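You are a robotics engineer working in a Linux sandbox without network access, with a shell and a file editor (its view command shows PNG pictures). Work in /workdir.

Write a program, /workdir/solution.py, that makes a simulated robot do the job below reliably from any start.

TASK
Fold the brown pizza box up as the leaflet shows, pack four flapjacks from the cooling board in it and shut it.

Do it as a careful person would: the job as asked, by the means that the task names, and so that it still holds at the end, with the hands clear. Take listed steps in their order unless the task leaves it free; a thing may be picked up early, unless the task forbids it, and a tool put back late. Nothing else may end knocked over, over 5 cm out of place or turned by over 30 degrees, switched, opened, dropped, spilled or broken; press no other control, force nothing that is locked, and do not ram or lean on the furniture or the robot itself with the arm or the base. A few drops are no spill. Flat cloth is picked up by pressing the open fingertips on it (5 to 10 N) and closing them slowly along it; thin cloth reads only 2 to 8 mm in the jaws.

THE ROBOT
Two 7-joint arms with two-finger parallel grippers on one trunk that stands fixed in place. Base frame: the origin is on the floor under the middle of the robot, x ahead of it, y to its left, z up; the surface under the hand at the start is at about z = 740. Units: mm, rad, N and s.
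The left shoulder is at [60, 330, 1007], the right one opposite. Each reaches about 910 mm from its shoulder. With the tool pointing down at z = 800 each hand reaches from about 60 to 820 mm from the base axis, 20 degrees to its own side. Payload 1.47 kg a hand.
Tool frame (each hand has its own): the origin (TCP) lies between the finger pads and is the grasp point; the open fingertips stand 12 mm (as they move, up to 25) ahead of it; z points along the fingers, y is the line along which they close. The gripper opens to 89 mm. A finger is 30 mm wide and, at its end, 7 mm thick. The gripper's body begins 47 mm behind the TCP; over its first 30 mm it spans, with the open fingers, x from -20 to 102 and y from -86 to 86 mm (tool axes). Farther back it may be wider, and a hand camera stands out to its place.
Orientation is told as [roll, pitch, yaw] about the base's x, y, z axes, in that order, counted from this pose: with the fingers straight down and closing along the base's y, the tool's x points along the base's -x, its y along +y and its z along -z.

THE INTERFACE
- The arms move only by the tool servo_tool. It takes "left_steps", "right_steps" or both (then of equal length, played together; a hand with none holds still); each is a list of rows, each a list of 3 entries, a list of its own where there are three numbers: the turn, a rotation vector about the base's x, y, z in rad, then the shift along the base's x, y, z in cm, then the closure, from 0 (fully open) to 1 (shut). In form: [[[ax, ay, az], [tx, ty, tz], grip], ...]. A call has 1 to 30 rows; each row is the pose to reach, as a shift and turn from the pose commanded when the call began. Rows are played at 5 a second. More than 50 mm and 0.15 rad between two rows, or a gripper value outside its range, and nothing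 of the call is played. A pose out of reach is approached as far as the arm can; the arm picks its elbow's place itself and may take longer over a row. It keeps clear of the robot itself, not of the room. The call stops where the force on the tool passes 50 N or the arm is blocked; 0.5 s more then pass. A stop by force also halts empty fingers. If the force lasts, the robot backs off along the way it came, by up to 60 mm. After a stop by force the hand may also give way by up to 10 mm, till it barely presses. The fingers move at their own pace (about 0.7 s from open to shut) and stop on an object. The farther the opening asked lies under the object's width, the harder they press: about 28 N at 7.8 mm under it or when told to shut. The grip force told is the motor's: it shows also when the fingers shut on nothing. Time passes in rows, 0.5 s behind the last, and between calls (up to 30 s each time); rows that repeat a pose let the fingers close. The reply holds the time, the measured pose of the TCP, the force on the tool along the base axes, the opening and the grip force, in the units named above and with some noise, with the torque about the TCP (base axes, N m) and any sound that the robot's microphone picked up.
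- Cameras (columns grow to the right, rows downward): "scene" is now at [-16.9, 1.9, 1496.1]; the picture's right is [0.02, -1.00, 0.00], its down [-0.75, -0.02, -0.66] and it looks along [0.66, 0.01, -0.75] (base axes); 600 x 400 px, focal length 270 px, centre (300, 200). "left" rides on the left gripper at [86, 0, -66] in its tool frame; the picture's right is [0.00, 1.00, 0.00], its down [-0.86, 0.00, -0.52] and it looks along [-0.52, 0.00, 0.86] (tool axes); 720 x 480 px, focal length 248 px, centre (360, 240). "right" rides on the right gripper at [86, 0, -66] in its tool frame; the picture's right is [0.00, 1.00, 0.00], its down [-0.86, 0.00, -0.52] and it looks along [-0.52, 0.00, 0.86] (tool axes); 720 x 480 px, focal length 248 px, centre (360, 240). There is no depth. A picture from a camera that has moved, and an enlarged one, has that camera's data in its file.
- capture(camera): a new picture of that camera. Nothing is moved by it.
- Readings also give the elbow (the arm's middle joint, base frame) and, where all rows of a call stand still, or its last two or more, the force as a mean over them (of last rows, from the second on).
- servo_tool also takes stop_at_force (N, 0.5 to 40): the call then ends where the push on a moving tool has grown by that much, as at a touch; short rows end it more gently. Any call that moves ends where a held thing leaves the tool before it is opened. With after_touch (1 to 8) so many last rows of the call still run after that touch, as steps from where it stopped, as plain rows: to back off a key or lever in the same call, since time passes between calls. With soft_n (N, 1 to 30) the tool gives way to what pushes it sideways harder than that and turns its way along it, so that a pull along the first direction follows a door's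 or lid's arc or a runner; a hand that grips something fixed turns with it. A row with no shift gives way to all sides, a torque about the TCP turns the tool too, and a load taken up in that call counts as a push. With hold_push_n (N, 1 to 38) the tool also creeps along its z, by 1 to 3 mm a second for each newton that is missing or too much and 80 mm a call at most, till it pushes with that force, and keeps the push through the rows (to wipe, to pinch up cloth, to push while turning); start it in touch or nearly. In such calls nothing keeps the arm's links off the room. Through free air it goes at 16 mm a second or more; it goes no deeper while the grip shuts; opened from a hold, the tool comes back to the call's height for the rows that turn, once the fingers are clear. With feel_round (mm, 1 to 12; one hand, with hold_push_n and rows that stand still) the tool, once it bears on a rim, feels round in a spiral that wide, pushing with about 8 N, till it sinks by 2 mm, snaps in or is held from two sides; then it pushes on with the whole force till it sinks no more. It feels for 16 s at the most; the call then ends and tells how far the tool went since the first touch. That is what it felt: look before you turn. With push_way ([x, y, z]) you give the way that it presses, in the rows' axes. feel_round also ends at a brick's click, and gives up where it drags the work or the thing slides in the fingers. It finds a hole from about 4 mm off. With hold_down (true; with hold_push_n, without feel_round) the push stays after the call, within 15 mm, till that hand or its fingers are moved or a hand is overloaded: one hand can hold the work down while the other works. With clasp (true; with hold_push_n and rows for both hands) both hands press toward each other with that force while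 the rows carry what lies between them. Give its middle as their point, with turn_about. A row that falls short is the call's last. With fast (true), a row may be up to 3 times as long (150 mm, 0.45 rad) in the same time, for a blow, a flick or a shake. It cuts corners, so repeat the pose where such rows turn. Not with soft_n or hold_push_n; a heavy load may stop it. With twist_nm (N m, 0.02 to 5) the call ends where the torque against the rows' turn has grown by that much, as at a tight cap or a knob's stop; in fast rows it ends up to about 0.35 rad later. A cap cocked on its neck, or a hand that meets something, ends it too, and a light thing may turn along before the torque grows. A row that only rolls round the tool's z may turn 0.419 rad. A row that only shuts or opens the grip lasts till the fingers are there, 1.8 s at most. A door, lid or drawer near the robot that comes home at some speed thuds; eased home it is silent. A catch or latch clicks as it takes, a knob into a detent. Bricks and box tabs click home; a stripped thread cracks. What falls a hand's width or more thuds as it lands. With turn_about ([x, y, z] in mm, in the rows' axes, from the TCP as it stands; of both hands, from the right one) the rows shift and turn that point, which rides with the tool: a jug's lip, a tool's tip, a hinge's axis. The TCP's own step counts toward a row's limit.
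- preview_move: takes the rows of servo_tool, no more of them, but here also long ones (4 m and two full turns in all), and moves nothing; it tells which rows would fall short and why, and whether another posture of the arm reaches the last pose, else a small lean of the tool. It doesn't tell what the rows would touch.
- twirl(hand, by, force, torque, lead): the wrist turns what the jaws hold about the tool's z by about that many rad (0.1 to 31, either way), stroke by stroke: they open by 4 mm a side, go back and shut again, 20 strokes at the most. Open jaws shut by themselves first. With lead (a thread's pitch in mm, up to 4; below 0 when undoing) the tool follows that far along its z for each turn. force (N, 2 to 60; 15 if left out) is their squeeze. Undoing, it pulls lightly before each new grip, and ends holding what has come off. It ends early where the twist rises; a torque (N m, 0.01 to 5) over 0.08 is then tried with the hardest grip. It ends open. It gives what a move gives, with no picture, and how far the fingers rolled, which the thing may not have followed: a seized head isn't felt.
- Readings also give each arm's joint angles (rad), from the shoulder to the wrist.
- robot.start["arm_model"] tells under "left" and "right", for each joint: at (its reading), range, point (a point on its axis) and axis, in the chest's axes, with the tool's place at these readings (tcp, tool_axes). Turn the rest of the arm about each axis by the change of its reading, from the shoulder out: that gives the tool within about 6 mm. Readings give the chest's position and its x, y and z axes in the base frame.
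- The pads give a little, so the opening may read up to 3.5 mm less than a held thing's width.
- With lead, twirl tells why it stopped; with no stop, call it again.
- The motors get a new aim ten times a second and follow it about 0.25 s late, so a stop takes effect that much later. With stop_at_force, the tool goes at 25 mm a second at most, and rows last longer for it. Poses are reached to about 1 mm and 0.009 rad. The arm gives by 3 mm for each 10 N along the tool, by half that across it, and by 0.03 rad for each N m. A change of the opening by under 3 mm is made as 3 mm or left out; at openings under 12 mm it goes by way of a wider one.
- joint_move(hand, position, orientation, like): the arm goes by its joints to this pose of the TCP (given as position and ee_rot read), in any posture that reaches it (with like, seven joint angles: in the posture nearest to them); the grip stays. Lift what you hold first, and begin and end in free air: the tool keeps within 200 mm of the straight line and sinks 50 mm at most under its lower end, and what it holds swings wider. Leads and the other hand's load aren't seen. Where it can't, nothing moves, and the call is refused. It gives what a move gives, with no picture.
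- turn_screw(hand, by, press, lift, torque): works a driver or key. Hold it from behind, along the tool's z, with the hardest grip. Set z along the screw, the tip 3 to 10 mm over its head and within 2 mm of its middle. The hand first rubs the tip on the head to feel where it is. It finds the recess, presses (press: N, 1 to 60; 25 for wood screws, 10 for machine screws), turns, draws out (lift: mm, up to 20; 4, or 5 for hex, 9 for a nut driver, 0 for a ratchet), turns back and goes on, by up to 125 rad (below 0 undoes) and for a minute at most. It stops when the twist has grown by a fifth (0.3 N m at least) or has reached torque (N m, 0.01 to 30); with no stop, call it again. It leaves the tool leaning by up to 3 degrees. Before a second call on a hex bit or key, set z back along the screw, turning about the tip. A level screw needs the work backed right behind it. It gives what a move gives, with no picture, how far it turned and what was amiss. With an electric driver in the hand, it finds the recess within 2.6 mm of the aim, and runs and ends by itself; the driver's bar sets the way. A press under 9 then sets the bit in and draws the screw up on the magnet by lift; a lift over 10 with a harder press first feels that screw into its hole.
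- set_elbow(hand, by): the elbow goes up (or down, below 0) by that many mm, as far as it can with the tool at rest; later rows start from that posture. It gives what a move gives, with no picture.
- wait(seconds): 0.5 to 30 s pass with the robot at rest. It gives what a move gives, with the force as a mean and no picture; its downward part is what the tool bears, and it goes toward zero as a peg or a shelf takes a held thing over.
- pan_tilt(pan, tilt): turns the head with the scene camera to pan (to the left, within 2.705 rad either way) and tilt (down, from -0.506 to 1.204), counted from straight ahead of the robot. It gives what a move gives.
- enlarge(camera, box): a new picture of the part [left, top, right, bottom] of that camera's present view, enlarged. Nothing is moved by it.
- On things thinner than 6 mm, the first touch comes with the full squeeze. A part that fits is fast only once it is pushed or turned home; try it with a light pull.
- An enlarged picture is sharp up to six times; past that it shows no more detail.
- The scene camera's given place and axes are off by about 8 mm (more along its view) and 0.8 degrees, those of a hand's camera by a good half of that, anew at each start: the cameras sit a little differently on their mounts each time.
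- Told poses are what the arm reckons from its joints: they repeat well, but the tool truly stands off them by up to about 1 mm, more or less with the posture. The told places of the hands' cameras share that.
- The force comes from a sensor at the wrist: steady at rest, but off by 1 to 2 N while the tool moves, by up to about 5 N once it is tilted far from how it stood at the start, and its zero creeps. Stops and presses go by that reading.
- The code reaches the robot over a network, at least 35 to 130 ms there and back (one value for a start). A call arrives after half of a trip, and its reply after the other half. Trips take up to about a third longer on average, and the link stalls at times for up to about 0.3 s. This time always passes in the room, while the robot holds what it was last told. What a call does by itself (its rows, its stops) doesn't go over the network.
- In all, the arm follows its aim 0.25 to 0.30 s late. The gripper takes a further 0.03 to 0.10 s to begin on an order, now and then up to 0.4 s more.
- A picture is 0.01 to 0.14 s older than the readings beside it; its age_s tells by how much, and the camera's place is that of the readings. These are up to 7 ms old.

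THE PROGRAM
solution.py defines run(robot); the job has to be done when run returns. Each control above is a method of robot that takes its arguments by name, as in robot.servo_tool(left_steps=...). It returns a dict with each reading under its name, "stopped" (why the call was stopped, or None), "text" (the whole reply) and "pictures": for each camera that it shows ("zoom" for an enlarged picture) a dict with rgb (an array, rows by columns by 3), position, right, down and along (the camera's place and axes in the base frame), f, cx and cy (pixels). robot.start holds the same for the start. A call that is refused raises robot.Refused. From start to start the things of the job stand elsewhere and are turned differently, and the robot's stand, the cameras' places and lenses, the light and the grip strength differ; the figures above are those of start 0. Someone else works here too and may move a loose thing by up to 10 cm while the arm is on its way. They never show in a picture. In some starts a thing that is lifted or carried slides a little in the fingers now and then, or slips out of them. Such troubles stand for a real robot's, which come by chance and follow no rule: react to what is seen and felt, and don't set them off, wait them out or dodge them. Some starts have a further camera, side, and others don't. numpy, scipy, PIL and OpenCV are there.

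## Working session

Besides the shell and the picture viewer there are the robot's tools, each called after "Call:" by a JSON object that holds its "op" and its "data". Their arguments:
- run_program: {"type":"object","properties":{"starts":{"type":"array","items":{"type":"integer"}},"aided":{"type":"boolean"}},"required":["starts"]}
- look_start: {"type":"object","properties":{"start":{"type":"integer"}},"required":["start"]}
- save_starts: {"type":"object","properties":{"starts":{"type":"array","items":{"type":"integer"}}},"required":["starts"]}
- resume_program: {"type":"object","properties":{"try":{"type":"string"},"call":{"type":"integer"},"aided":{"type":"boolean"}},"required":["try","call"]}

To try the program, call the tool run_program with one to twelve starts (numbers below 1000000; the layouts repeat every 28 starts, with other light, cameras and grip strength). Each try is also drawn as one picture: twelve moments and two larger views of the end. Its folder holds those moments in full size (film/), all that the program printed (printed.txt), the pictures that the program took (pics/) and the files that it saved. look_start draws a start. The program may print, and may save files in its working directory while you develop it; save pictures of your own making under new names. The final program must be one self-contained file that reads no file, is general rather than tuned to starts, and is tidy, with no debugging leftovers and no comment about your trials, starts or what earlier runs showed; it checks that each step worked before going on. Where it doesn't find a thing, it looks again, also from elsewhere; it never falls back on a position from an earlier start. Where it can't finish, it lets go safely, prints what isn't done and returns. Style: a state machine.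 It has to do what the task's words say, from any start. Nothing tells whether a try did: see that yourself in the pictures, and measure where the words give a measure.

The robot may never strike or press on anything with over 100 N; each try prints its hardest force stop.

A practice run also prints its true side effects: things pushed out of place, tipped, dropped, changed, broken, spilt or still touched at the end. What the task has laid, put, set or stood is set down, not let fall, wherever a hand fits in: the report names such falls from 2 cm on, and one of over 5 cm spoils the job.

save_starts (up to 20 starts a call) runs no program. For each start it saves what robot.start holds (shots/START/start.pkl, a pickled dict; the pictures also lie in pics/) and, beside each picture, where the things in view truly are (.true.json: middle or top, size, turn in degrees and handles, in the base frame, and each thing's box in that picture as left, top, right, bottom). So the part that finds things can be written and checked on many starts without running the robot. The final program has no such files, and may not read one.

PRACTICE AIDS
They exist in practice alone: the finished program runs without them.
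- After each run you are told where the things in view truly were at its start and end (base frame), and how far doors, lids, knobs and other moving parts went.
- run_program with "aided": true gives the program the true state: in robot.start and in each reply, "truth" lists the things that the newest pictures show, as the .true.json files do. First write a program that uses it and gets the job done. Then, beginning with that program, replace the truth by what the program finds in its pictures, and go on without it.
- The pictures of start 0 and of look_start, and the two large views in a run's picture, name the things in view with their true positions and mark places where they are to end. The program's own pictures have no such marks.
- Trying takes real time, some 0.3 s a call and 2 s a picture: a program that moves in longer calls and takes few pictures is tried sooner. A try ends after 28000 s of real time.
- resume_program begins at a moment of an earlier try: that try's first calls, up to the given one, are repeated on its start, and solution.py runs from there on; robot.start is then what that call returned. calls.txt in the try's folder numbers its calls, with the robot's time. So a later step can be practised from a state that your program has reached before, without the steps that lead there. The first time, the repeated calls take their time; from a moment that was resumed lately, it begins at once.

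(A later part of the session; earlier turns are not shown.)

```bash
cd /workdir; cat src/e_job.py dev/harness.py dev/r1.py
```

```text
# ---------------------------------------------------------------- the job

State = Enum('State', 'SURVEY ALIGN SIDES EARS FRONT RAISE_LID LID_FLAPS PACK SHUT DONE')


class Job:
    def __init__(self, robot):
        self.robot = robot
        self.arms = Arms(robot)
        self.left, self.right = self.arms.hands
        self.head = Camera(0.8, 8)
        self.box = Box()
        self.room = None

    # ---- looking

    def see(self, hand):
        return View(hand.camera, self.robot.capture(camera=hand.name)['pictures'][hand.name])

    def overview(self):
        return View(self.head, self.robot.capture(camera='scene')['pictures']['scene'])

    def close_up(self, overview, points):
        """The part of the head camera's view that holds these points, enlarged."""
        pixels = overview.project(points)
        corners = np.clip([pixels.min(0) - 12, pixels.max(0) + 12], 0, overview.shape[::-1])
        return View(self.head, self.robot.enlarge(camera='scene', box=corners.ravel().tolist())['pictures']['zoom'])

    def over(self, hand, point, facing, height):
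        """A pose from which the hand's camera has this point in its clear view."""
        tip = vec(*point[:2], TABLE + height) + way(facing) * (0.38 * height - 60)
        tip[0] = min(tip[0], self.room.edge + 220, 600)
        tip[1] = hand.side * max(hand.side * tip[1], -200)
        return hand.pointing(tip, facing, width=OPEN)

    def locate(self, *hands, folds=()):
        """Find the box anew with the cameras of these hands, from where they are."""
        views = [self.see(hand) for hand in hands]
        box, outlines = fit(views, self.box, folds)
        if not agree(outlines):
            raise Trouble('the box is not where it was')
        self.box = box
        return views

    def measure(self, views, *names):
        raise NotImplementedError

    def inspect(self, hand, spot, facing, *names):
        """Look down on the box from over this spot and measure the named folds."""
        hand.go(*hand.via(hand.at(self.box, (*spot, 130), facing, width=OPEN), 75))
        self.measure(self.locate(hand), *names)

    def survey(self):
        """Find the blank and the free table round it, and learn from the blank how the cameras sit."""
        self.arms.take_posture()
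        self.arms.read(self.robot.pan_tilt(pan=0.0, tilt=0.85))
        overview = self.overview()
        self.box, _ = fit([overview], search(overview, self.box, range(0, 360, 4))[0])
        self.room = Room(overview, self.box)
        views = [overview, self.close_up(overview, self.box.corners())]
        middle = self.box.world((0, 60, 0))
        for hand in self.right, self.left:
            for facing, aside, height in (90, 150, 190), (0, 20, 250), (-90, -110, 150):
                hand.go(self.over(hand, middle + vec(0, aside * hand.side, 0), facing * hand.side, height))
                views.append(self.see(hand))
            hand.go(hand.parked)
        self.box, outlines = fit(views, self.box, cameras=[self.head, self.left.camera, self.right.camera],
                                 reaches=(40, 14, 6, 3))
        if not all(agree([outline]) for outline in outlines[1:]):
            raise Trouble('the views of the blank do not agree')
        self.room = Room(overview, self.box)
        return State.ALIGN

    # ---- sliding the blank to its place

    def align(self):
        for _ in range(8):
            route = plan_route(self.room, self.box, -90)
            off = route[-1].world((0, 0, 0)) - self.box.world((0, 0, 0))
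            if abs(off[0]) < 9 and abs(off[1]) < 15 and abs(wrap(self.box['yaw'] - WORK_YAW)) < 4:
                return State.SIDES
            self.slide([self.box] + route)
        raise Trouble('the blank does not come to its place')

    def slide(self, route):
        """Slide the blank under both hands along as much of the route as one stroke allows."""
        while not (spots := press_spots(self.arms, self.room, route)):
            route = route[:-1]
            if len(route) < 2:
                raise Trouble('there is no place on the blank for both hands')

        def pressing(hand, place, height):
            lean = 15 * way(90 * hand.side)
            spot = spots[self.arms.hands.index(hand)]
            return hand.pointing(place.world(spot + UP * (CARD + 15 * sin(15) + height)), 90 * hand.side, lean)

        hands = self.arms.hands
        self.arms.go({hand: hand.via(pressing(hand, self.box, 70), 90) for hand in hands})
        self.locate(*hands)
        if np.linalg.norm(self.box.world((0, 60, 0)) - route[0].world((0, 60, 0))) > 15:
            return
        self.arms.go({hand: [pressing(hand, self.box, 6)] for hand in hands})
        heights = {}
        for hand in hands:
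            if not hand.go(pressing(hand, self.box, -6), step=2, stop_at_force=3):
                raise Trouble('a hand misses the blank')
            heights[hand] = hand.pose.tip()[2] - pressing(hand, self.box, 0).tip()[2] - 3
        self.arms.go({hand: [pressing(hand, self.box, heights[hand])] for hand in hands}, dwell=1)
        for place in np.array_split(route[1:], math.ceil(len(route) / 8)):
            for hand in hands:
                heights[hand] -= np.clip((9 - hand.force[2]) / 3.3, -2, 2)
            self.arms.go({hand: [pressing(hand, step, heights[hand]) for step in place] for hand in hands}, step=20)
        self.box = route[-1]
        self.arms.go({hand: [pressing(hand, self.box, 8), pressing(hand, self.box, 90)] for hand in hands})
        self.locate(*hands)

    # ---- folding the tray

    def hold_down(self, hand, spot, width, force, pull=0, lean=20):
        """Press a flat panel onto the table, the hand leaning away from the other one."""
        facing = FRONT if hand is self.left else BACK

        def pose():
            return hand.at(self.box, (*spot, CARD + 3 + 15 * sin(lean)), facing, facing, lean, width)

        hand.go(*hand.via(hand.above(pose(), 75), 85))
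        self.locate(*self.arms.hands)
        hand.go(hand.above(pose(), 50), pose(), step=25)
        hand.hold(force, pull)

    def fold_up(self, name, offset, facing, peak, seconds, width=OPEN):
        """Fold a panel that lies flat with the right hand, so far over that it springs back to where it should be."""
        hand, crease = self.right, Crease(self.right, self.box, name, offset, facing)
        length, radius = crease.length, crease.length - 10
        if self.box[name] < 20:
            on_table = crease.feel_table(length + 8, 70)
            u = crease.lean_on_edge(12.5, 0.5)
            hand.go(crease.pose(u, 2), *[crease.arc(angle, u) for angle in (11, 22, 33, 44)], step=6, dwell=3)
            if not on_table:
                crease = Crease(hand, self.box, name, offset, facing)
            hand.go(crease.pose(length + 2, 22), crease.pose(length + 5, 15), crease.pose(length + 5, 2), step=10)
        else:
            hand.go(*hand.via(crease.pose(length + 5, 2), 70))
        hand.go(crease.pose(length - 6, 2, 8), *[crease.arc(a, length - 8, 15) for a in np.linspace(15, 56, 6)], step=14)
        hand.go(crease.pose(13, radius - 4, 10, (OPEN + width) / 2),
                *[crease.on_face(angle, radius, width) for angle in np.linspace(90, peak, 6)], step=8, dwell=2)
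        for _ in range(2):
            short = crease.on_face(peak, radius, width).tcp - hand.pose.tcp
            hand.go(hand.aim.shifted(short), dwell=2)
        hand.go(hand.aim, dwell=5 * seconds)
        hand.go(*[crease.on_face(a, r, width) for a, r in ((peak - 18, radius), (100, radius + 4), (75, radius + 6))],
                crease.pose(25, 75, width=width), step=15)

    def fold_sides(self):
        for which, sign in SIDES.items():
            name = f'{which} side'
            self.right.go(*self.right.via(self.right.at(self.box, (0, 70, 130), BACK, width=OPEN), 75))
            self.hold_down(self.left, (-15 * sign, -50), 50, 37, 4 * sign * self.box.axes[:, 0])
            self.locate(self.right)
            self.fold_up(name, (0, 35), BACK, 152, 6)
            self.box = self.box.changed(**{name: 88, f'{which} front ear': -25, f'{which} back ear': -25})
            self.inspect(self.right, (0, 70), BACK, name)
            if which == 'far':
                self.left.lift_off()
        return State.EARS

    def fold_ear(self, hand, sign, end, peak):
        """Sweep a closed finger round the ear's crease."""
        def pose(angle, z=9):
            along, face = vec(-sin(angle), cos(angle)), vec(cos(angle), sin(angle))
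            x, y = vec(82, 73) + 40 * along + face * (13.5 * abs(face[0]) + 15 * abs(face[1]) + 1.5)
            return hand.at(self.box, (sign * x, end * y, z), BACK * end)

        hand.go(*hand.via(pose(-55), 75))
        hand.go(*[pose(angle) for angle in np.linspace(-30, peak, 12)], step=16, dwell=22)
        hand.go(*[pose(angle) for angle in (peak - 20, peak - 40, 100, 80, 60)], pose(60, 85), step=25)

    def fold_ears(self):
        for which, sign in SIDES.items():
            self.fold_ear(self.right, sign, 1, 166)
            self.box = self.box.changed(**{f'{which} back ear': 90})
        self.inspect(self.right, (0, 70), BACK, 'far back ear', 'near back ear')
        self.left.lift_off(60)
        self.left.go(self.left.at(self.box, (0, -130, 130), FRONT, width=OPEN))
        self.hold_down(self.right, (0, 30), 50, 30, lean=30)
        self.locate(self.left)
        for which, sign in SIDES.items():
            self.fold_ear(self.left, sign, -1, 152)
            self.box = self.box.changed(**{f'{which} front ear': 83})
        self.inspect(self.left, (0, -90), FRONT, 'far front ear', 'near front ear')
        return State.FRONT

    def raise_front(self):
        """Lift the long front panel by its edge, lightly enough that only the crease at the base gives."""
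        hand, crease = self.left, Crease(self.left, self.box, 'front wall', (0, 0), FAR)
        crease.length = length = 101
        crease.feel_table(length + 8, 70)
        u = crease.lean_on_edge(5, 0)

        def arc(angle, lean=3, deeper=0):
            radius = u - deeper - min(1.5, angle / 12)
            return crease.pose(radius * cos(angle) + 1.5 * sin(angle), 1 + u * sin(angle), lean)

        hand.go(*[arc(angle) for angle in (4, 8, 12, 15, 15, 11, 7, 4)], arc(3, deeper=-2), arc(2, deeper=-4),
                crease.pose(length + 3, 4), crease.pose(length + 3, 1), crease.pose(u, 1), step=8)
        hand.go(*[arc(a, 3 + min(a, 27), a / 6) for a in np.linspace(4, 70, 14)], step=14, dwell=6)
        hand.go(crease.pose(85, 75, 30), crease.pose(length + 12, 70, 30), step=20)
        self.box = self.box.changed(**{'front wall': 30})

    def roll_front(self):
        """Stand the front wall up, back it with one finger and roll the inner wall over with the other."""
        hand = self.left

        def pose(point, lean, width=0.0):
            return hand.at(self.box, (0, *point), FAR, FRONT, lean, width, BACK)

        def raising(angle, radius):
            return pose(vec(-76.5 - radius * cos(angle) - 7 * sin(angle), 1.5 + radius * sin(angle) - 7 * cos(angle)), 50)

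        def rolling(slope):
            along, face = vec(cos(slope), sin(slope)), vec(-sin(slope), cos(slope))
            hinge, radius = (vec(-76.5, 49.6), 30) if slope >= 0 else (vec(-69.6, 49.6), np.interp(slope, [-60, 0], [36, 23]))
            point = hinge + radius * along + 1.5 * face
            span = point - vec(np.interp(slope, [-40, 0], [-78.5, -82]), np.interp(slope, [-70, 20], [14, 35]))
            lean = min(50, heading(span))
            return pose(point + face * max(0, 7 * sin(slope - lean)), lean, np.linalg.norm(span))

        hand.go(pose((-195, 60), 45), pose((-185, 24), 50), raising(20, 85))
        hand.go(*[raising(angle, np.interp(angle, [50, 80], [85, 78])) for angle in range(30, 91, 10)], step=14)
        sag = np.zeros(3)
        for slopes in (90, 75, 60, 45), (30, 15, 0), (-10, -20), (-30, -40), (-50, -60), (-70, -80):
            hand.go(*[rolling(slope).shifted(sag) for slope in slopes], step=6, turn=4.5, dwell=1)
            if hand.force[2] > 32:
                raise Trouble('the inner wall does not roll over')
            sag = 0.7 * (rolling(slopes[-1]).tcp - hand.pose.tcp)
        hand.go(pose((-73, 14), 0), step=5, dwell=5)

    def latch(self):
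        """Press the wall top down while the pinch lets the tabs find their slots."""
        left, right = self.left, self.right
        right.lift_off(70)
        right.go(*[right.at(self.box, point, BACK, NEAR, 40) for point in ((70, 20, 100), (70, -73, 85), (66, -73, 63))])
        for force in 10, 22, 32:
            right.press(force)
        clicks = 0
        for width in 14, 18, 22, 26:
            left.go(left.aim.opened(width), dwell=2)
            clicks += self.arms.text.count('click')
            if clicks >= 2:
                break
        left.go(left.aim.opened(30), dwell=2)
        right.lift_off(50)
        right.go(right.at(self.box, (70, 60, 120), BACK, NEAR, 20, OPEN))
        left.lift_off(70)
        return clicks

    def fold_front(self):
        self.left.go(self.left.at(self.box, (0, -140, 130), FAR, width=OPEN))
        self.locate(self.left)
        self.raise_front()
        self.measure([self.see(self.left)], 'front wall')
        self.roll_front()
        self.latch()
        self.box = self.box.changed(**{name: 90 for name in ('front wall', 'wall top', 'inner wall', 'far side',
                                                             'near side', 'far front ear', 'near front ear')})
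        self.inspect(self.right, (0, 70), BACK, 'front wall')
        return State.RAISE_LID

# ================= dev harness
import builtins, pickle, json, base64, traceback, time
np.set_printoptions(precision=1, suppress=True, linewidth=200)
_LOG = open('log.txt', 'w')
def print(*a): builtins.print(*a, file=_LOG, flush=True)
def short(n): return n.replace('brown pizza box', '').strip().replace('right', 'near').replace('left', 'far').replace('lid wing', 'wing').replace('lid flap', 'flap') or 'box'
class Spy:
    def __init__(s, robot, n=0):
        s.r = robot; s.start = robot.start; s.n = n; s.Refused = robot.Refused; s.t = robot.start.get('time_s', 0); s.parts = {}; s.jacks = []; s.fresh = {}; s.meta = []
    def __getattr__(s, name):
        f = getattr(s.r, name)
        def call(**kw):
            r = f(**kw); s.n += 1; s.t = r.get('time_s', s.t)
            if r.get('truth') is not None and r.get('pictures'):
                s.fresh = {short(t['name']): t for t in r['truth'] if t['name'] != 'flapjack'}; s.parts.update(s.fresh)
                s.jacks = [t for t in r['truth'] if t['name'] == 'flapjack']
            if r.get('pictures') and name in ('capture', 'enlarge'):
                j = s.__dict__.get('job')
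                s.meta.append(dict(n=s.n, cam=kw['camera'], kind=list(r['pictures'])[0], truth=r.get('truth'), box=dict(j.box.values), state=str(getattr(j, 'state', '')), where=[x.name for x in traceback.extract_stack()[-5:-1]],
                                   mounts={k: c.mount.tolist() for k, c in (('scene', j.head), ('left', j.left.camera), ('right', j.right.camera))}))
                json.dump(s.meta, open('meta.json', 'w'), default=float)
            x = ' | '.join(l for l in r['text'].split('\n') if l.startswith(('heard', 'stopped')) or 'out of reach' in l)
            if x and 'changed by' not in x: print('   !', s.n, x[:230])
            return r
        return call
    def vs(s, box, tag=''):
        t = s.fresh.get('box'); out = [f'#{s.n} t={s.t:.0f}', tag, 'box (%.0f %.0f %.1f)' % (box['x'], box['y'], box['yaw'] % 360)]
        if t: out.append('err (%.1f %.1f %.1f) tilt %s' % (box['x'] - t['centre'][0], box['y'] - t['centre'][1], wrap(box['yaw'] - t['yaw']), t['tilt']))
        out += ['%s %.0f/%.0f' % (''.join(w[0] for w in k.split()[:-1]) + k.split()[-1], box[k], v['now']) for k, v in s.fresh.items() if 'now' in v and (abs(v['now']) > 2.5 or box[k])]
        print(*out)
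def run(robot):
    spy = Spy(robot); job = spy.job = Job(spy)
    o = job.survey(); spy.vs(job.box)
    print([(x.matched, x.seen) for x in o], job.room.edge)
    print(job.head.mount, job.left.camera.mount, job.right.camera.mount)
    for hand in job.arms.hands: print(hand.pose)
    job.left.go(upright((560, 230, 1000), 90, OPEN)); job.see(job.left)
    job.left.go(upright((560, 180, 900), 90, OPEN)); job.see(job.left)
```

```bash
cd /workdir; cat dev/lib.py; grep -n "^def " dev/steps.py
```

```text
import json, math
import numpy as np
from scipy.spatial.transform import Rotation as Rot
R0 = np.diag([-1.0, 1.0, -1.0])
def rx(d): return Rot.from_euler('x', d, degrees=True).as_matrix()
def ry(d): return Rot.from_euler('y', d, degrees=True).as_matrix()
def rz(d): return Rot.from_euler('z', d, degrees=True).as_matrix()
def V(*a): return np.array(a, float)
def rotv(v): return Rot.from_rotvec(v).as_matrix()
def logr(R): return Rot.from_matrix(R).as_rotvec()
def gw(w): return float(np.clip(1 - w / 88.8, 0, 1))
np.set_printoptions(precision=1, suppress=True, linewidth=200)
class Bot:
    def __init__(s, robot):
        s.r = robot; s.last = robot.start
        s.cmd = {}
        for h in ('left', 'right'):
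            p, R = s.meas(h)
            s.cmd[h] = [p, R, gw(s.last[h + '_width']) if s.last[h + '_width'] > 1.5 else 1.0]
        s.parts = {}
        s.note(s.last)
    def note(s, r):
        for t in r.get('truth') or []:
            if t['name'] != 'flapjack': s.parts[t['name'].replace('brown pizza box', '').strip() or 'box'] = dict(t, t=s.last['time_s'])
    def meas(s, h):
        return np.array(s.last[h + '_position'], float), Rot.from_euler('xyz', s.last[h + '_ee_rot']).as_matrix() @ R0
    def F(s, h): return np.array(s.last[h + '_force'], float)
    def path(s, h, wps, v, w):
        p, R, g = s.cmd[h]; out = []
        for wp in wps:
            p1 = p if wp[0] is None else np.array(wp[0], float)
            R1 = R if len(wp) < 2 or wp[1] is None else wp[1]
            g1 = g if len(wp) < 3 or wp[2] is None else wp[2]
            rv = logr(R1 @ R.T)
            n = max(1, int(np.ceil(max(np.linalg.norm(p1 - p) / v, np.linalg.norm(rv) / w) - 1e-6)))
            for i in range(1, n + 1):
                out.append((p + (p1 - p) * i / n, rotv(rv * i / n) @ R, g1))
            p, R, g = p1, R1, g1
        return out
    def go(s, left=None, right=None, v=40, w=0.13, **kw):
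        P = {h: s.path(h, x, v, w) for h, x in (('left', left), ('right', right)) if x}
        n = max(len(x) for x in P.values())
        for h in P: P[h] += [P[h][-1]] * (n - len(P[h]))
        k = 0
        while k < n:
            a = {}
            for h in P:
                p, R, g = s.cmd[h]
                a[h + '_steps'] = [[logr(R1 @ R.T).tolist(), ((p1 - p) / 10).tolist(), float(g1)] for p1, R1, g1 in P[h][k:k + 30]]
            s.last = s.r.servo_tool(**a, **kw)
            st = s.last['stopped']
            for h in P:
                s.cmd[h] = list(P[h][k:k + 30][-1])
                p, R = s.meas(h)
                if st or 'hold_push_n' in kw or 'soft_n' in kw:
                    s.cmd[h][0] = p
                    if st or 'soft_n' in kw: s.cmd[h][1] = R
                elif h + ' hand out of reach' in s.last['text']:
                    print('  off', h, p, s.cmd[h][0], s.extra()); raise SystemExit
            if st and 'held thing left' in st and not getattr(s, 'carry', False):
                print('  (left)', st)
                rest = {h: P[h][k:] for h in P}
                j = min(int(np.argmin([np.linalg.norm(x[0] - s.cmd[h][0]) for x in rest[h][:int(st.split()[3]) + 1]])) for h in P)
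                return s.go(**{h: rest[h][min(j + 1, len(rest[h]) - 1):] for h in P}, v=v, w=w, **kw)
            if st:
                if 'stop_at_force' not in kw: print('  stopped:', st)
                break
            e = s.extra()
            if e: print('  ', e)
            k += 30
        return s.last
    def extra(s):
        return ' | '.join(l for l in s.last['text'].split('\n') if not l.startswith(('time_s', 'left_', 'right_', 'chest', 'head pan', 'left joints', 'right joints', 'stops so far')))
    def show(s, tag='', hands=('left', 'right')):
        print(tag, 't=%.1f' % s.last['time_s'], *[f"{h[0]}: p{s.meas(h)[0]} F{s.F(h)} w{s.last[h+'_width']}" for h in hands])
    def cap(s, cam):
        r = s.r.capture(camera=cam); s.note(r); return r['pictures'][cam]
    def zoom(s, cam, box):
        r = s.r.enlarge(camera=cam, box=[float(x) for x in box]); s.note(r); s.zr = r; return r['pictures']['zoom']
def proj(c, P):
    d = np.asarray(P, float) - c['position']
    z = d @ c['along']
    return np.stack([c['cx'] + c['f'] * (d @ c['right']) / z, c['cy'] + c['f'] * (d @ c['down']) / z], -1)
def boxframe(b):
    t = b.parts['box']; R = rz(t['yaw']); c = V(t['centre'][0], t['centre'][1], 740)
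    return (lambda x, y, z=0: c + R @ V(x, y, z)), R
class Arm:
    def __init__(s, m):
        s.q0 = np.array(m['at']); s.pt = np.array(m['point']); s.ax = np.array(m['axis'])
        s.ax /= np.linalg.norm(s.ax, axis=1)[:, None]
        s.lo, s.hi = np.array(m['range']).T
        s.tcp = np.array(m['tcp']); s.R = np.array(m['tool_axes']).T
    def fk(s, q):
        R = np.eye(3); t = V(0, 0, 1007); pts = []; axs = []
        Rs = Rot.from_rotvec(s.ax * (q - s.q0)[:, None]).as_matrix()
        for i in range(7):
            pts.append(R @ s.pt[i] + t); axs.append(R @ s.ax[i])
            t = t + R @ (s.pt[i] - Rs[i] @ s.pt[i]); R = R @ Rs[i]
        return R @ s.tcp + t, R @ s.R, np.array(pts), np.array(axs)
    def ik(s, p, R, q, pref=None, it=60):
        q = np.array(q, float)
        for k in range(it):
            pp, RR, pts, axs = s.fk(q)
            e = np.r_[(p - pp) / 300, logr(R @ RR.T)]
            J = np.vstack([np.cross(axs, pp - pts).T / 300, axs.T])
            Ji = J.T @ np.linalg.inv(J @ J.T + 1e-3 * np.eye(6))
            dq = Ji @ e
            if pref is not None and k < it - 10:
                dq += (np.eye(7) - Ji @ J) @ (0.3 * V(1, 1, 1, 0, 0.5, 0, 0) * (pref - q))
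            elif np.linalg.norm(e) < 1e-4: break
            q = q + dq * min(1, 0.4 / (np.abs(dq).max() + 1e-9))
            q[:6] = np.clip(q[:6], s.lo[:6], s.hi[:6])
        q[6] = (q[6] + np.pi) % (2 * np.pi) - np.pi
        return q, np.linalg.norm(e)
PREF = V(-0.6, 0.7, 1.2, 1.7, -0.6, 1.2, 0)
def tool(cam, lean_dir=0, lean=0):
    ax = V(-math.sin(math.radians(lean_dir)), math.cos(math.radians(lean_dir)), 0)
    return rotv(ax * math.radians(lean)) @ rz(cam - 180) @ R0
def jm(b, h, p, R):
    q, e = Arm(b.r.start['arm_model'][h] if 'arm_model' in b.r.start else ARM[h]).ik(p, R, PREF, PREF)
    b.last = b.r.joint_move(hand=h, position=list(map(float, p)), orientation=Rot.from_matrix(R @ R0.T).as_euler('xyz').tolist(), like=q.tolist())
    b.cmd[h][0], b.cmd[h][1] = np.array(p, float), R
    print('jm', h, np.round(q, 2).tolist(), round(e, 3), b.last[h + '_joint angles'], b.extra())
def ang(b, cam='scene', zoom=None):
    b.seen = {}
    r = b.r.capture(camera=cam); b.note(r)
    s = ' '.join(f"{t['name'][16:]}={t['now']:.0f}" for t in r['truth'] if 'now' in t)
    t = b.parts['box']; print('   ', s, '| box', t['centre'], t['yaw'], t['tilt'])
    if zoom:
        c = r['pictures'][cam]; u = proj(c, V(*t['centre']) + V(0, 0, 20)); k = zoom
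        b.zoom(cam, [u[0] - k, u[1] - k / 1.5, u[0] + k, u[1] + k / 1.5])
ARM = {'left': {'at': [0.64769, -0.39898, -0.27192, 2.13314, -0.10612, 1.39574, -2.72638], 'range': [[-3.05433, 3.05433], [-2.02458, 2.05949], [-3.05433, 3.05433], [-0.05236, 3.15905], [-3.05433, 3.05433], [-1.65806, 3.10669], [-3.05433, 3.05433]], 'point': [[60.0, 330.0, 0.0], [60.0, 330.0, 0.0], [-30.8, 398.7, 270.0], [14.9, 381.8, 289.6], [339.2, 248.0, 305.6], [339.2, 248.0, 305.6], [408.7, 217.4, 208.6]], 'axis': [[0.0, 0.0, -1.0], [0.6033, 0.7975, 0.0], [0.3098, -0.2343, -0.9215], [0.3837, 0.9176, -0.1044], [-0.9011, 0.3967, 0.1748], [0.4029, 0.9152, 0.0], [0.0007, -0.0003, 1.0]], 'slides': [False, False, False, False, False, False, False], 'tcp': [408.6, 217.5, 58.8], 'tool_axes': [[-1.0, -0.0006, 0.0007], [-0.0006, 1.0, 0.0003], [-0.0007, 0.0003, -1.0]]}, 'right': {'at': [1.45421, -0.32812, -0.89099, 2.10085, -0.26599, 1.2617, -2.46877], 'range': [[-3.05433, 3.05433], [-2.02458, 2.05949], [-3.05433, 3.05433], [-0.05236, 3.15905], [-3.05433, 3.05433], [-1.65806, 3.10669], [-3.05433, 3.05433]], 'point': [[60.0, -330.0, 0.0], [60.0, -330.0, 0.0], [49.0, -423.8, 277.4], [93.2, -397.5, 288.0], [378.9, -196.0, 255.2], [378.9, -196.0, 255.2], [438.4, -148.6, 158.2]], 'axis': [[0.0, 0.0, 1.0], [-0.9932, 0.1163, 0.0], [-0.0375, -0.3201, 0.9466], [-0.5387, 0.8043, 0.2507], [0.7451, 0.5937, -0.3038], [-0.6231, 0.7821, 0.0002], [0.0003, 0.0005, -1.0]], 'slides': [False, False, False, False, False, False, False], 'tcp': [438.4, -148.5, 8.4], 'tool_axes': [[-1.0, 0.0002, -0.0003], [0.0002, 1.0, 0.0005], [0.0003, 0.0005, -1.0]]}}
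import builtins
_LOG = open('log.txt', 'w')
def print(*a): builtins.print(*a, file=_LOG, flush=True)
def reach(w):
    return float(np.interp(w, [0, 18, 44.8, 70, 88.8], [24.5, 25.0, 23.4, 18.7, 12.4]))
def fing(p, R, w, side):
    """TCP that puts the inner tip edge of finger side (+-1 along tool y) at p."""
    return p - R @ V(0, side * w / 2, reach(w))
def angs(b, keys, cam='scene', zoom=None):
    r = b.r.capture(camera=cam); b.note(r); t = b.parts['box']
    seen = {x['name'][16:]: x['now'] for x in r['truth'] if 'now' in x}
    print('      ', {k: seen.get(k) for k in keys} if keys else seen, t['centre'], t['yaw'], t['tilt'])
    if zoom:
        c = r['pictures'][cam]; u = proj(c, V(*t['centre']) + V(0, 0, 20)); k = zoom
        b.zoom(cam, [u[0] - k, u[1] - k / 1.5, u[0] + k, u[1] + k / 1.5])
def hold(b, h, n):
    b.go(**{h: [(None,)] * 8}, hold_push_n=n, hold_down=True, push_way=[0, 0, -1])
    for k in range(2):
        F = b.F(h) * V(1, 1, 0)
        b.go(**{h: [(b.cmd[h][0] + F * 0.3,)] * 3}, hold_push_n=n, hold_down=True, push_way=[0, 0, -1]); b.show('hold', [h])
1:def rad(d): return math.radians(d)
2:def look(b, k=75, tag=''):
8:def peek(b, cam, tag=''):
12:def begin(robot):
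14:def tip(p, R, w=0): return p - R @ V(0, 0, reach(w))
15:def sh(b, t, h):
19:def press(b, h, x, y, R, w, n, z=3):
25:def up(b, h, dz=70):
27:def side(b, s):
48:def ear(b, h, s, e, end=140):
60:def lift(b, h, f, n, L, z0, force, angles, v=3):
71:def side2(b, s, force, stages):
84:def release(b, h, dz=40):
87:def edgelift(b, h, f, n, L, force=12, top=50, z0=None):
107:def side(b, s):
120:def edgelift(b, h, f, n, L, force=12):
137:def side(b, s):
150:def ear(b, h, s, e, end=140):
161:def press(b, h, x, y, R, w, n, z=3, bias=(0, 0)):
168:def edgelift(b, h, f, n, L, force=12, crack=38, top=50):
187:def press(b, h, x, y, R, w, n, z=3, bias=(0, 0)):
197:def side(b, s, peak=150):
211:def front_crease(b):
225:def front_up(b, z0):
233:def sync(b, h):
237:def release(b, h, dz=40):
240:def front_lift(b, s=1, force=7, top=32):
258:def front_roll(b, z0):
272:def front_lift(b, force=4.5, top=44):
289:def fine(b, cam, keys):
292:def front_lift(b, force=5, top=48):
313:def front_lift(b, force=5, top=70):
331:def front_roll(b, z0):
356:def lift2(b, h, f, n, L, force, first, top, K=()):
370:def side(b, s, peak=170):
386:def lift2(b, h, f, n, L, force, first, top, K=()):
400:def side(b, s, peak=170):
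416:def side(b, s, peak=160):
428:def ear(b, h, s, e, end=150):
439:def tray(b):
456:def shift_box(b, centre, yaw):
463:def tab(b, O, out, cam, L, K, peak=178):
478:def frame(b, O, out, cam):
484:def flatten(b, O, out, cam, K, peak=178):
493:def crack(b, O, out, cam, L, K):
498:def flatten(b, O, out, cam, K, peak=178, lean=8):
507:def raise_lid(b):
519:def lidpt(a, phi, r, n=0):
522:def raise_lid(b):
533:def raise_lid(b):
542:def close_lid(b, a0, p0):
554:def close_lid(b, a0, p0):
565:def close_lid(b, a0, p0):
575:def close_lid(b, a0):
586:def flatten(b, O, out, cam, K, peak=178, lean=8):
594:def flatten(b, O, out, cam, K, peak=178, lean=8, w=88.8):
603:def close_lid(b, a0):
615:def jacks(b):
618:def pack(b, t, x, y):
633:def pack(b, t, x, y, under):
646:def straddle(b, P, lam, w=88.8):
649:def lam_for(phi, P=(79.5, 38)):
653:def flap_pt(phi, psi, r, n=1.5):
656:def guide(b, P, lam=55):
659:def crack_lid(b):
669:def shut(b):
684:def step6(b, centre, yaw):
```

```bash
cd /workdir; sed -n 1,26p dev/steps.py; sed -n 184,196p dev/steps.py; sed -n 233,239p dev/steps.py; sed -n 313,355p dev/steps.py; sed -n 386,506p dev/steps.py
```

```text
def rad(d): return math.radians(d)
def look(b, k=75, tag=''):
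    t = b.parts['box']; c = b.scene
    u = proj(c, V(*t['centre']) + V(0, 0, 20))
    r = b.r.enlarge(camera='scene', box=[float(x) for x in (u[0] - k, u[1] - k / 1.5, u[0] + k, u[1] + k / 1.5)]); b.note(r); t = b.parts['box']
    print('   ', tag, ', '.join(f"{x['name'][16:]}={x['now']:.0f}" for x in r['truth'] if 'now' in x), '|', t['centre'], t['yaw'], t['tilt'])
    b.B, b.RB = boxframe(b)
def peek(b, cam, tag=''):
    r = b.r.capture(camera=cam); b.note(r); t = b.parts['box']
    print('   ', tag, ', '.join(f"{x['name'][16:]}={x['now']:.0f}" for x in r['truth'] if 'now' in x), '|', t['centre'], t['yaw'], t['tilt'])
    b.B, b.RB = boxframe(b)
def begin(robot):
    b = Bot(robot); b.scene = b.cap('scene'); b.B, b.RB = boxframe(b); return b
def tip(p, R, w=0): return p - R @ V(0, 0, reach(w))
def sh(b, t, h):
    o = 'left' if h == 'right' else 'right'
    p, R = b.meas(h); q = b.RB.T @ (p + R @ V(0, 0, reach(b.last[h + '_width'])) - b.B(0, 0, 0))
    print(t, 't=%.0f' % b.last['time_s'], 'tip', q, 'w', b.last[h + '_width'], 'F', b.RB.T @ b.F(h), 'other', b.RB.T @ b.F(o))
def press(b, h, x, y, R, w, n, z=3):
    B = b.B
    b.go(**{h: [(tip(B(x, y, 70), R, w), R, gw(w)), (tip(B(x, y, z + 8), R, w), R, gw(w))]})
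    b.go(**{h: [(None,)] * 8}, hold_push_n=n, hold_down=True, push_way=[0, 0, -1])
    F = b.F(h) * V(1, 1, 0)
    b.go(**{h: [(b.cmd[h][0] + F * 0.3,)] * 3}, hold_push_n=n, hold_down=True, push_way=[0, 0, -1]); sh(b, 'hold', h)
def up(b, h, dz=70):
    b.go(**{h: [(b.meas(h)[0] + V(0, 0, dz),)]})
    P = [(f(L + d - 7, z0 + 2),)] + [(f(L * math.cos(rad(t)) + d - 8, z0 + 2 + L * (math.sin(rad(t)) - 0.17)),) for t in np.linspace(20, top, 4)]
    b.go(**{h: P + [P[-1]]}, v=6); sh(b, 'lifted', h)
    return z0
def press(b, h, x, y, R, w, n, z=3, bias=(0, 0)):
    B = b.B
    low = 15 * math.hypot(R[0, 2], R[1, 2])
    b.go(**{h: [(tip(B(x, y, 70), R, w), R, gw(w)), (tip(B(x, y, z + low + 3), R, w), R, gw(w))]})
    kw = dict(hold_push_n=n, hold_down=True, push_way=[0, 0, -1])
    for k in range(3):
        b.go(**{h: [(None,)] * 6}, **kw)
        if b.F(h)[2] > 0.7 * n: break
    F = b.F(h) * V(1, 1, 0) + b.RB @ V(*bias, 0)
    b.go(**{h: [(b.cmd[h][0] + F * 0.6,)] * 4}, **kw); sh(b, 'hold', h)
def sync(b, h):
    p, R = b.meas(h); d = p - b.cmd[h][0]
    if np.linalg.norm(d) > 2: print('sync', h, d)
    b.cmd[h][0] = p
def release(b, h, dz=40):
    w = b.last[h + '_width']
    b.go(**{h: [(b.meas(h)[0] + V(0, 0, dz), None, gw(w + 6) if w > 5 else 1), (None,)]}, v=15); sync(b, h)
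def front_lift(b, force=5, top=70):
    B, RB = b.B, b.RB; h = 'left'; W = 88.8; L = 101
    K = ('front wall', 'wall top', 'inner wall')
    sd = -np.sign(tool(180, -90, 3)[1, 1]); n = RB @ V(0, -1, 0)
    def f(u, z, lam=3):
        R = RB @ tool(180, -90, lam); return fing(B(0, -76.5 - u, z), R, W, sd), R, 0
    b.go(left=[f(L + 8, 60), f(L + 8, 6)])
    b.go(left=[f(L + 8, -5)], v=2, stop_at_force=3)
    z0 = (b.meas(h)[0] - f(0, 0)[0])[2]; F0 = b.F(h)
    u = L - force * 0.8
    b.go(left=[f(L + 4, z0), f(u, z0), f(u, z0 + 2.5), (None,)], v=4)
    F = (b.F(h) - F0) @ n; sh(b, 'preload u=%.1f F=%.1f' % (u, F), h)
    u -= np.clip((force - F) / 1.1, -3, 3)
    arc = lambda t, lam=3, d=0: f((u - d - min(1.5, t / 12)) * math.cos(rad(t)) + 1.5 * math.sin(rad(t)), z0 + 1 + u * math.sin(rad(t)), lam)
    b.go(left=[arc(t) for t in (4, 8, 12, 15, 15, 11, 7, 4)] + [arc(3, d=-2), arc(2, d=-4), f(L + 3, z0 + 4), f(L + 3, z0 + 1), f(u, z0 + 1)], v=8); sh(b, 'set', h); fine(b, h, K)
    b.go(left=[arc(t, 3 + min(t, 27), t / 6) for t in np.linspace(4, top, 14)] + [(None,)] * 6, v=14); sh(b, 'top', h); fine(b, h, K)
    b.go(left=[f(85, 75, 30), f(L + 12, 70, 30)], v=20); fine(b, h, K)
    return z0
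def front_roll(b, z0):
    B, RB = b.B, b.RB; h = 'left'
    sd = np.sign(tool(180, -90, 3)[1, 1])
    off = np.zeros(3)
    def g(P, lam, w):
        R = RB @ tool(180, -90, lam); return fing(B(0, P[0], z0 + P[1]), R, w, sd) + off, R, gw(w)
    def arc(t, r=85):
        t = rad(t); return V(-76.5 - r * math.cos(t) - 7 * math.sin(t), 1.5 + r * math.sin(t) - 7 * math.cos(t))
    b.go(left=[g((-185, 110), 30, 0), g((-195, 60), 45, 0), g((-185, 22), 50, 0), g(arc(20), 50, 0)]); look(b)
    b.go(left=[g(arc(t, np.interp(t, [50, 80], [85, 78])), 50, 0) for t in np.linspace(30, 90, 7)], v=14); sh(b, 'up', h); look(b)
    def roll(al):
        t = rad(al); d = V(math.cos(t), math.sin(t)); n = V(-d[1], d[0])
        if al >= 0: P = V(-76.5, 49.6) + 30 * d + 1.5 * n
        else: P = V(-69.6, 49.6) + np.interp(al, [-60, 0], [36, 23]) * d + 1.5 * n
        A = V(np.interp(al, [-40, 0], [-78.5, -82]), np.interp(al, [-70, 20], [14, 35])); e = P - A
        lam = min(50, math.degrees(math.atan2(e[1], e[0]))); w = np.linalg.norm(e)
        return g(P + n * max(0, 7 * math.sin(rad(al - lam))), lam, w)
    for als in ((90, 75, 60, 45), (30, 15, 0), (-10, -20), (-30, -40), (-50, -60), (-70, -80)):
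        b.go(left=[roll(a) for a in als] + [(None,)], v=6, w=0.08); sh(b, als[-1], h); look(b)
        if b.F(h)[2] > 30: return
        off[:] = roll(als[-1])[0] - b.meas(h)[0]; off *= 0.7; print('off', RB.T @ off)
    b.go(left=[g((-73, 14), 0, 0)] * 6, v=5); sh(b, 'shut', h); print(b.extra()); look(b)
    off *= 0
    b.go(left=[g((-73, 6), 0, 0)] * 3, v=2); sh(b, 'down', h); print(b.extra()); look(b)
    b.go(left=[(None, None, gw(30))] * 3 + [g((-58, 10), 0, 30), g((-58, 90), 0, 30)], v=25); sh(b, 'off', h); look(b)
def lift2(b, h, f, n, L, force, first, top, K=()):
    """f(u, z, lean): pose of the pad's lower edge at u from the crease."""
    b.go(**{h: [f(L + 8, 65), f(L + 8, 6)]})
    b.go(**{h: [f(L + 8, -5)]}, v=2, stop_at_force=3)
    z0 = (b.meas(h)[0] - f(0, 0)[0])[2]; F0 = b.F(h)
    u = L - force * 0.8
    b.go(**{h: [f(L + 4, z0 - 0.5), f(u, z0 - 0.5), f(u, z0 + 2), (None,)]}, v=4)
    F = (b.F(h) - F0) @ n; sh(b, 'preload u=%.1f F=%.1f' % (u, F), h)
    u -= np.clip((force - F) / 1.1, -3, 5)
    arc = lambda t, r, lam=3: f(r * math.cos(rad(t)), z0 + r * math.sin(rad(t)), lam)
    b.go(**{h: [f(u, z0 + 2)] + [arc(t * first, u) for t in (0.25, 0.5, 0.75, 1, 1, 1, 1)]}, v=6); sh(b, 'first', h); fine(b, h, K)
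    b.go(**{h: [f(L + 2, z0 + 22), f(L + 5, z0 + 15), f(L + 5, z0 + 2), (None,)]}, v=10); sh(b, 'set', h); fine(b, h, K)
    b.go(**{h: [f(L - 6, z0 + 2, 8)] + [arc(t, L - 8, 15) for t in np.linspace(15, top, 6)] + [(None,)]}, v=14); sh(b, 'top', h); fine(b, h, K)
    return z0
def side(b, s, peak=170):
    B, RB = b.B, b.RB; W = 88.8
    sd = s * np.sign(tool(90, 90 - 90 * s, 3)[0, 1]); n = RB @ V(s, 0, 0)
    def f(u, z, lam=3):
        R = RB @ tool(90, 90 - 90 * s, lam); return fing(B(s * (81.5 + u), 35, z), R, W, sd), R, 0
    nm = 'right ' if s > 0 else 'left '; K = (nm + 'side', nm + 'front ear', nm + 'back ear')
    z0 = lift2(b, 'right', f, n, 48.5, 12, 38, 50, K)
    peek(b, 'right'); B, RB = b.B, b.RB
    def arc(th, r=39):
        t = rad(th); return f(r * math.cos(t) + 1.5 * math.sin(t), z0 + 1.5 + r * math.sin(t) - 1.5 * math.cos(t))
    P = [f(14, z0 + 33, 10), f(1.5, z0 + 37)] + [arc(t) for t in (105, 120, 135, 150)]
    b.go(right=P + [P[-1]], v=8); sh(b, 'over', 'right'); fine(b, 'right', K)
    for t in (160, peak):
        b.go(right=[arc(t)] * 3, v=6); sh(b, 'over%d' % t, 'right'); fine(b, 'right', K)
    b.go(right=[(None,)] * 20); fine(b, 'right', K)
    b.go(right=[arc(145), arc(120, 42), arc(95, 45), arc(80, 45), f(10, 75)], v=15); fine(b, 'right', K)
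def side(b, s, peak=160):
    B, RB = b.B, b.RB; W = 88.8
    sd = s * np.sign(tool(90, 90 - 90 * s, 3)[0, 1]); n = RB @ V(s, 0, 0)
    def f(u, z, lam=3):
        R = RB @ tool(90, 90 - 90 * s, lam); return fing(B(s * (81.5 + u), 35, z), R, W, sd), R, 0
    nm = 'right ' if s > 0 else 'left '; K = (nm + 'side', nm + 'front ear')
    z0 = lift2(b, 'right', f, n, 48.5, 12, 42, 55, K)
    peek(b, 'right'); B, RB = b.B, b.RB
    def arc(th, r=39):
        t = rad(th); return f(r * math.cos(t) + 1.5 * math.sin(t), z0 + 1.5 + r * math.sin(t) - 1.5 * math.cos(t))
    b.go(right=[f(14, z0 + 33, 10), f(1.5, z0 + 37)] + [arc(t) for t in (105, 120, 135, 150, peak)] + [(None,)] * 35, v=8); sh(b, 'over', 'right'); fine(b, 'right', K)
    b.go(right=[arc(145), arc(120, 42), arc(95, 45), arc(80, 45), f(10, 75)], v=15); fine(b, 'right', K)
def ear(b, h, s, e, end=150):
    B, RB = b.B, b.RB
    R = RB @ tool(90 * e)
    def f(a, r=40, z=9, gap=0):
        t = rad(a); d = V(-math.sin(t), math.cos(t)); n = V(math.cos(t), math.sin(t))
        half = 13.5 * abs(n[0]) + 15 * abs(n[1]) + 1.5 + gap
        q = V(82, 73) + d * r + n * half
        return tip(B(s * q[0], e * q[1], z), R)
    b.go(**{h: [(f(-55, z=75), R, 1), (f(-55), R, 1)]})
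    b.go(**{h: [(f(a),) for a in np.linspace(-30, end, 11)] + [(f(end),)] * 15}, v=16)
    b.go(**{h: [(f(a),) for a in (end - 20, end - 40, 80, 60)] + [(f(60, z=85),)]}, v=25); peek(b, h)
def tray(b):
    jm(b, 'left', b.B(0, -180, 220), b.RB @ tool(-90, -90, 20))
    jm(b, 'right', b.B(60, 60, 200), b.RB @ tool(90))
    Rl = b.RB @ tool(-90, -90, 20)
    press(b, 'left', -15, -50, Rl, 50, 37, bias=(4, 0)); peek(b, 'right')
    side(b, 1)
    release(b, 'left')
    press(b, 'left', 15, -50, Rl, 50, 37, bias=(-4, 0)); peek(b, 'right')
    side(b, -1)
    ear(b, 'right', -1, 1); ear(b, 'right', 1, 1)
    release(b, 'left', 60)
    b.go(left=[(b.B(60, -130, 130), b.RB @ tool(-90))])
    press(b, 'right', 0, 30, b.RB @ tool(90, 90, 30), 50, 30); peek(b, 'left')
    ear(b, 'left', 1, -1); ear(b, 'left', -1, -1)
    b.go(left=[(b.B(0, -140, 130), b.RB @ tool(180))], w=0.14); peek(b, 'left')
    z0 = front_lift(b)
    front_roll(b, z0)
def shift_box(b, centre, yaw):
    R = tool(180); q = V(0, -73, 30)
    b.go(left=[(tip(b.B(0, -73, 90), b.RB @ R), b.RB @ R, gw(45)), (tip(b.B(*q), b.RB @ R),)])
    b.go(left=[(None, None, 1)] * 4); sh(b, 'pinch', 'left')
    R1 = rz(yaw)
    b.go(left=[(tip(V(*centre, 740) + R1 @ q, R1 @ R), R1 @ R)], v=25, w=0.08)
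    b.go(left=[(None, None, gw(45))] * 3 + [(b.cmd['left'][0] + V(0, 0, 70),)]); look(b)
def tab(b, O, out, cam, L, K, peak=178):
    """O point on the crease, out: azimuth of the outward direction in the box frame."""
    B, RB = b.B, b.RB; W = 88.8
    d = V(math.cos(rad(out)), math.sin(rad(out)), 0); n = RB @ d
    sd = np.sign(tool(cam, out, 3)[:, 1] @ d)
    def f(u, z, lam=3, w=W):
        R = RB @ tool(cam, out, lam); return fing(B(*(V(*O, 0) + d * u + V(0, 0, z))), R, w, sd), R, gw(w)
    z0 = lift2(b, 'right', f, n, L, 13, 44, 58, K)
    peek(b, 'right'); B, RB = b.B, b.RB
    def arc(th, r=31, w=0):
        t = rad(th); return f(r * math.cos(t) + 1.5 * math.sin(t), z0 + 1.5 + r * math.sin(t) - 1.5 * math.cos(t), 3, w)
    b.go(right=[f(12, z0 + 27, 10), f(1.5, z0 + 29)], v=8)
    b.go(right=[f(22, z0 + 50), f(22, z0 + 50, 3, 0), (None,), (None,), f(22, z0 + 28, 3, 0)], v=15); fine(b, 'right', K)
    b.go(right=[f(1.5, z0 + 28, 3, 0)] + [arc(t, r) for t, r in ((105, 30), (120, 28), (135, 26), (150, 24), (165, 23), (peak, 23))] + [(None,)] * 25, v=8); sh(b, 'over', 'right'); fine(b, 'right', K)
    b.go(right=[arc(150, 26), arc(120, 32), arc(95, 35), arc(80, 38), f(10, 75, 3, 0)], v=15); fine(b, 'right', K)
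def frame(b, O, out, cam):
    d = V(math.cos(rad(out)), math.sin(rad(out)), 0)
    sd = np.sign(tool(cam, out, 3)[:, 1] @ d)
    def f(u, z, lam=3, w=88.8):
        R = b.RB @ tool(cam, out, lam); return fing(b.B(*(V(*O, 0) + d * u + V(0, 0, z))), R, w, sd), R, gw(w)
    return f, b.RB @ d
def flatten(b, O, out, cam, K, peak=178):
    f0, n = frame(b, O, out, cam)
    f = lambda u, z, lam=3: f0(u + 7, z, lam, 0)
    def arc(th, r, lam=3):
        t = rad(th); return f(r * math.cos(t) + 1.5 * math.sin(t), 1.5 + r * math.sin(t) - 1.5 * math.cos(t), lam)
    b.go(right=[f(50, 70, 25), f(48, 12, 25)])
    b.go(right=[arc(30, 27, 25), arc(50, 27, 25), arc(70, 27, 18), arc(90, 27, 8)], v=10); fine(b, 'right', K)
    b.go(right=[arc(t, r) for t, r in ((105, 28), (120, 28), (135, 26), (150, 24), (165, 23), (peak, 23))] + [(None,)] * 25, v=8); sh(b, 'over', 'right'); fine(b, 'right', K)
    b.go(right=[arc(150, 26), arc(120, 32), arc(95, 35), arc(80, 38), f(10, 75)], v=15); fine(b, 'right', K)
def crack(b, O, out, cam, L, K):
    f, n = frame(b, O, out, cam)
    z0 = lift2(b, 'right', f, n, L, 13, 44, 58, K)
    b.go(right=[f(12, z0 + 27, 10), f(1.5, z0 + 29), (None,)], v=8); fine(b, 'right', K)
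    b.go(right=[f(25, z0 + 35), f(45, z0 + 40), f(45, z0 + 70)], v=15); fine(b, 'right', K)
def flatten(b, O, out, cam, K, peak=178, lean=8):
    f0, n = frame(b, O, out, cam)
    f = lambda u, z, lam=3: f0(u + 7, z, lam, 0)
    def arc(th, r, lam=3):
        t = rad(th); return f(r * math.cos(t) + 1.5 * math.sin(t), 1.5 + r * math.sin(t) - 1.5 * math.cos(t), lam)
    b.go(right=[f(46, 70, lean), f(44, 18, lean)])
    b.go(right=[f(30, 20, lean), f(15, 26, lean), arc(90, 27, 5)], v=10); fine(b, 'right', K)
    b.go(right=[arc(t, r) for t, r in ((105, 28), (120, 28), (135, 26), (150, 24), (165, 23), (peak, 23))] + [(None,)] * 25, v=8); sh(b, 'over', 'right'); fine(b, 'right', K)
    b.go(right=[arc(150, 26), arc(120, 32), arc(95, 35), arc(80, 38), f(10, 75)], v=15); fine(b, 'right', K)
```

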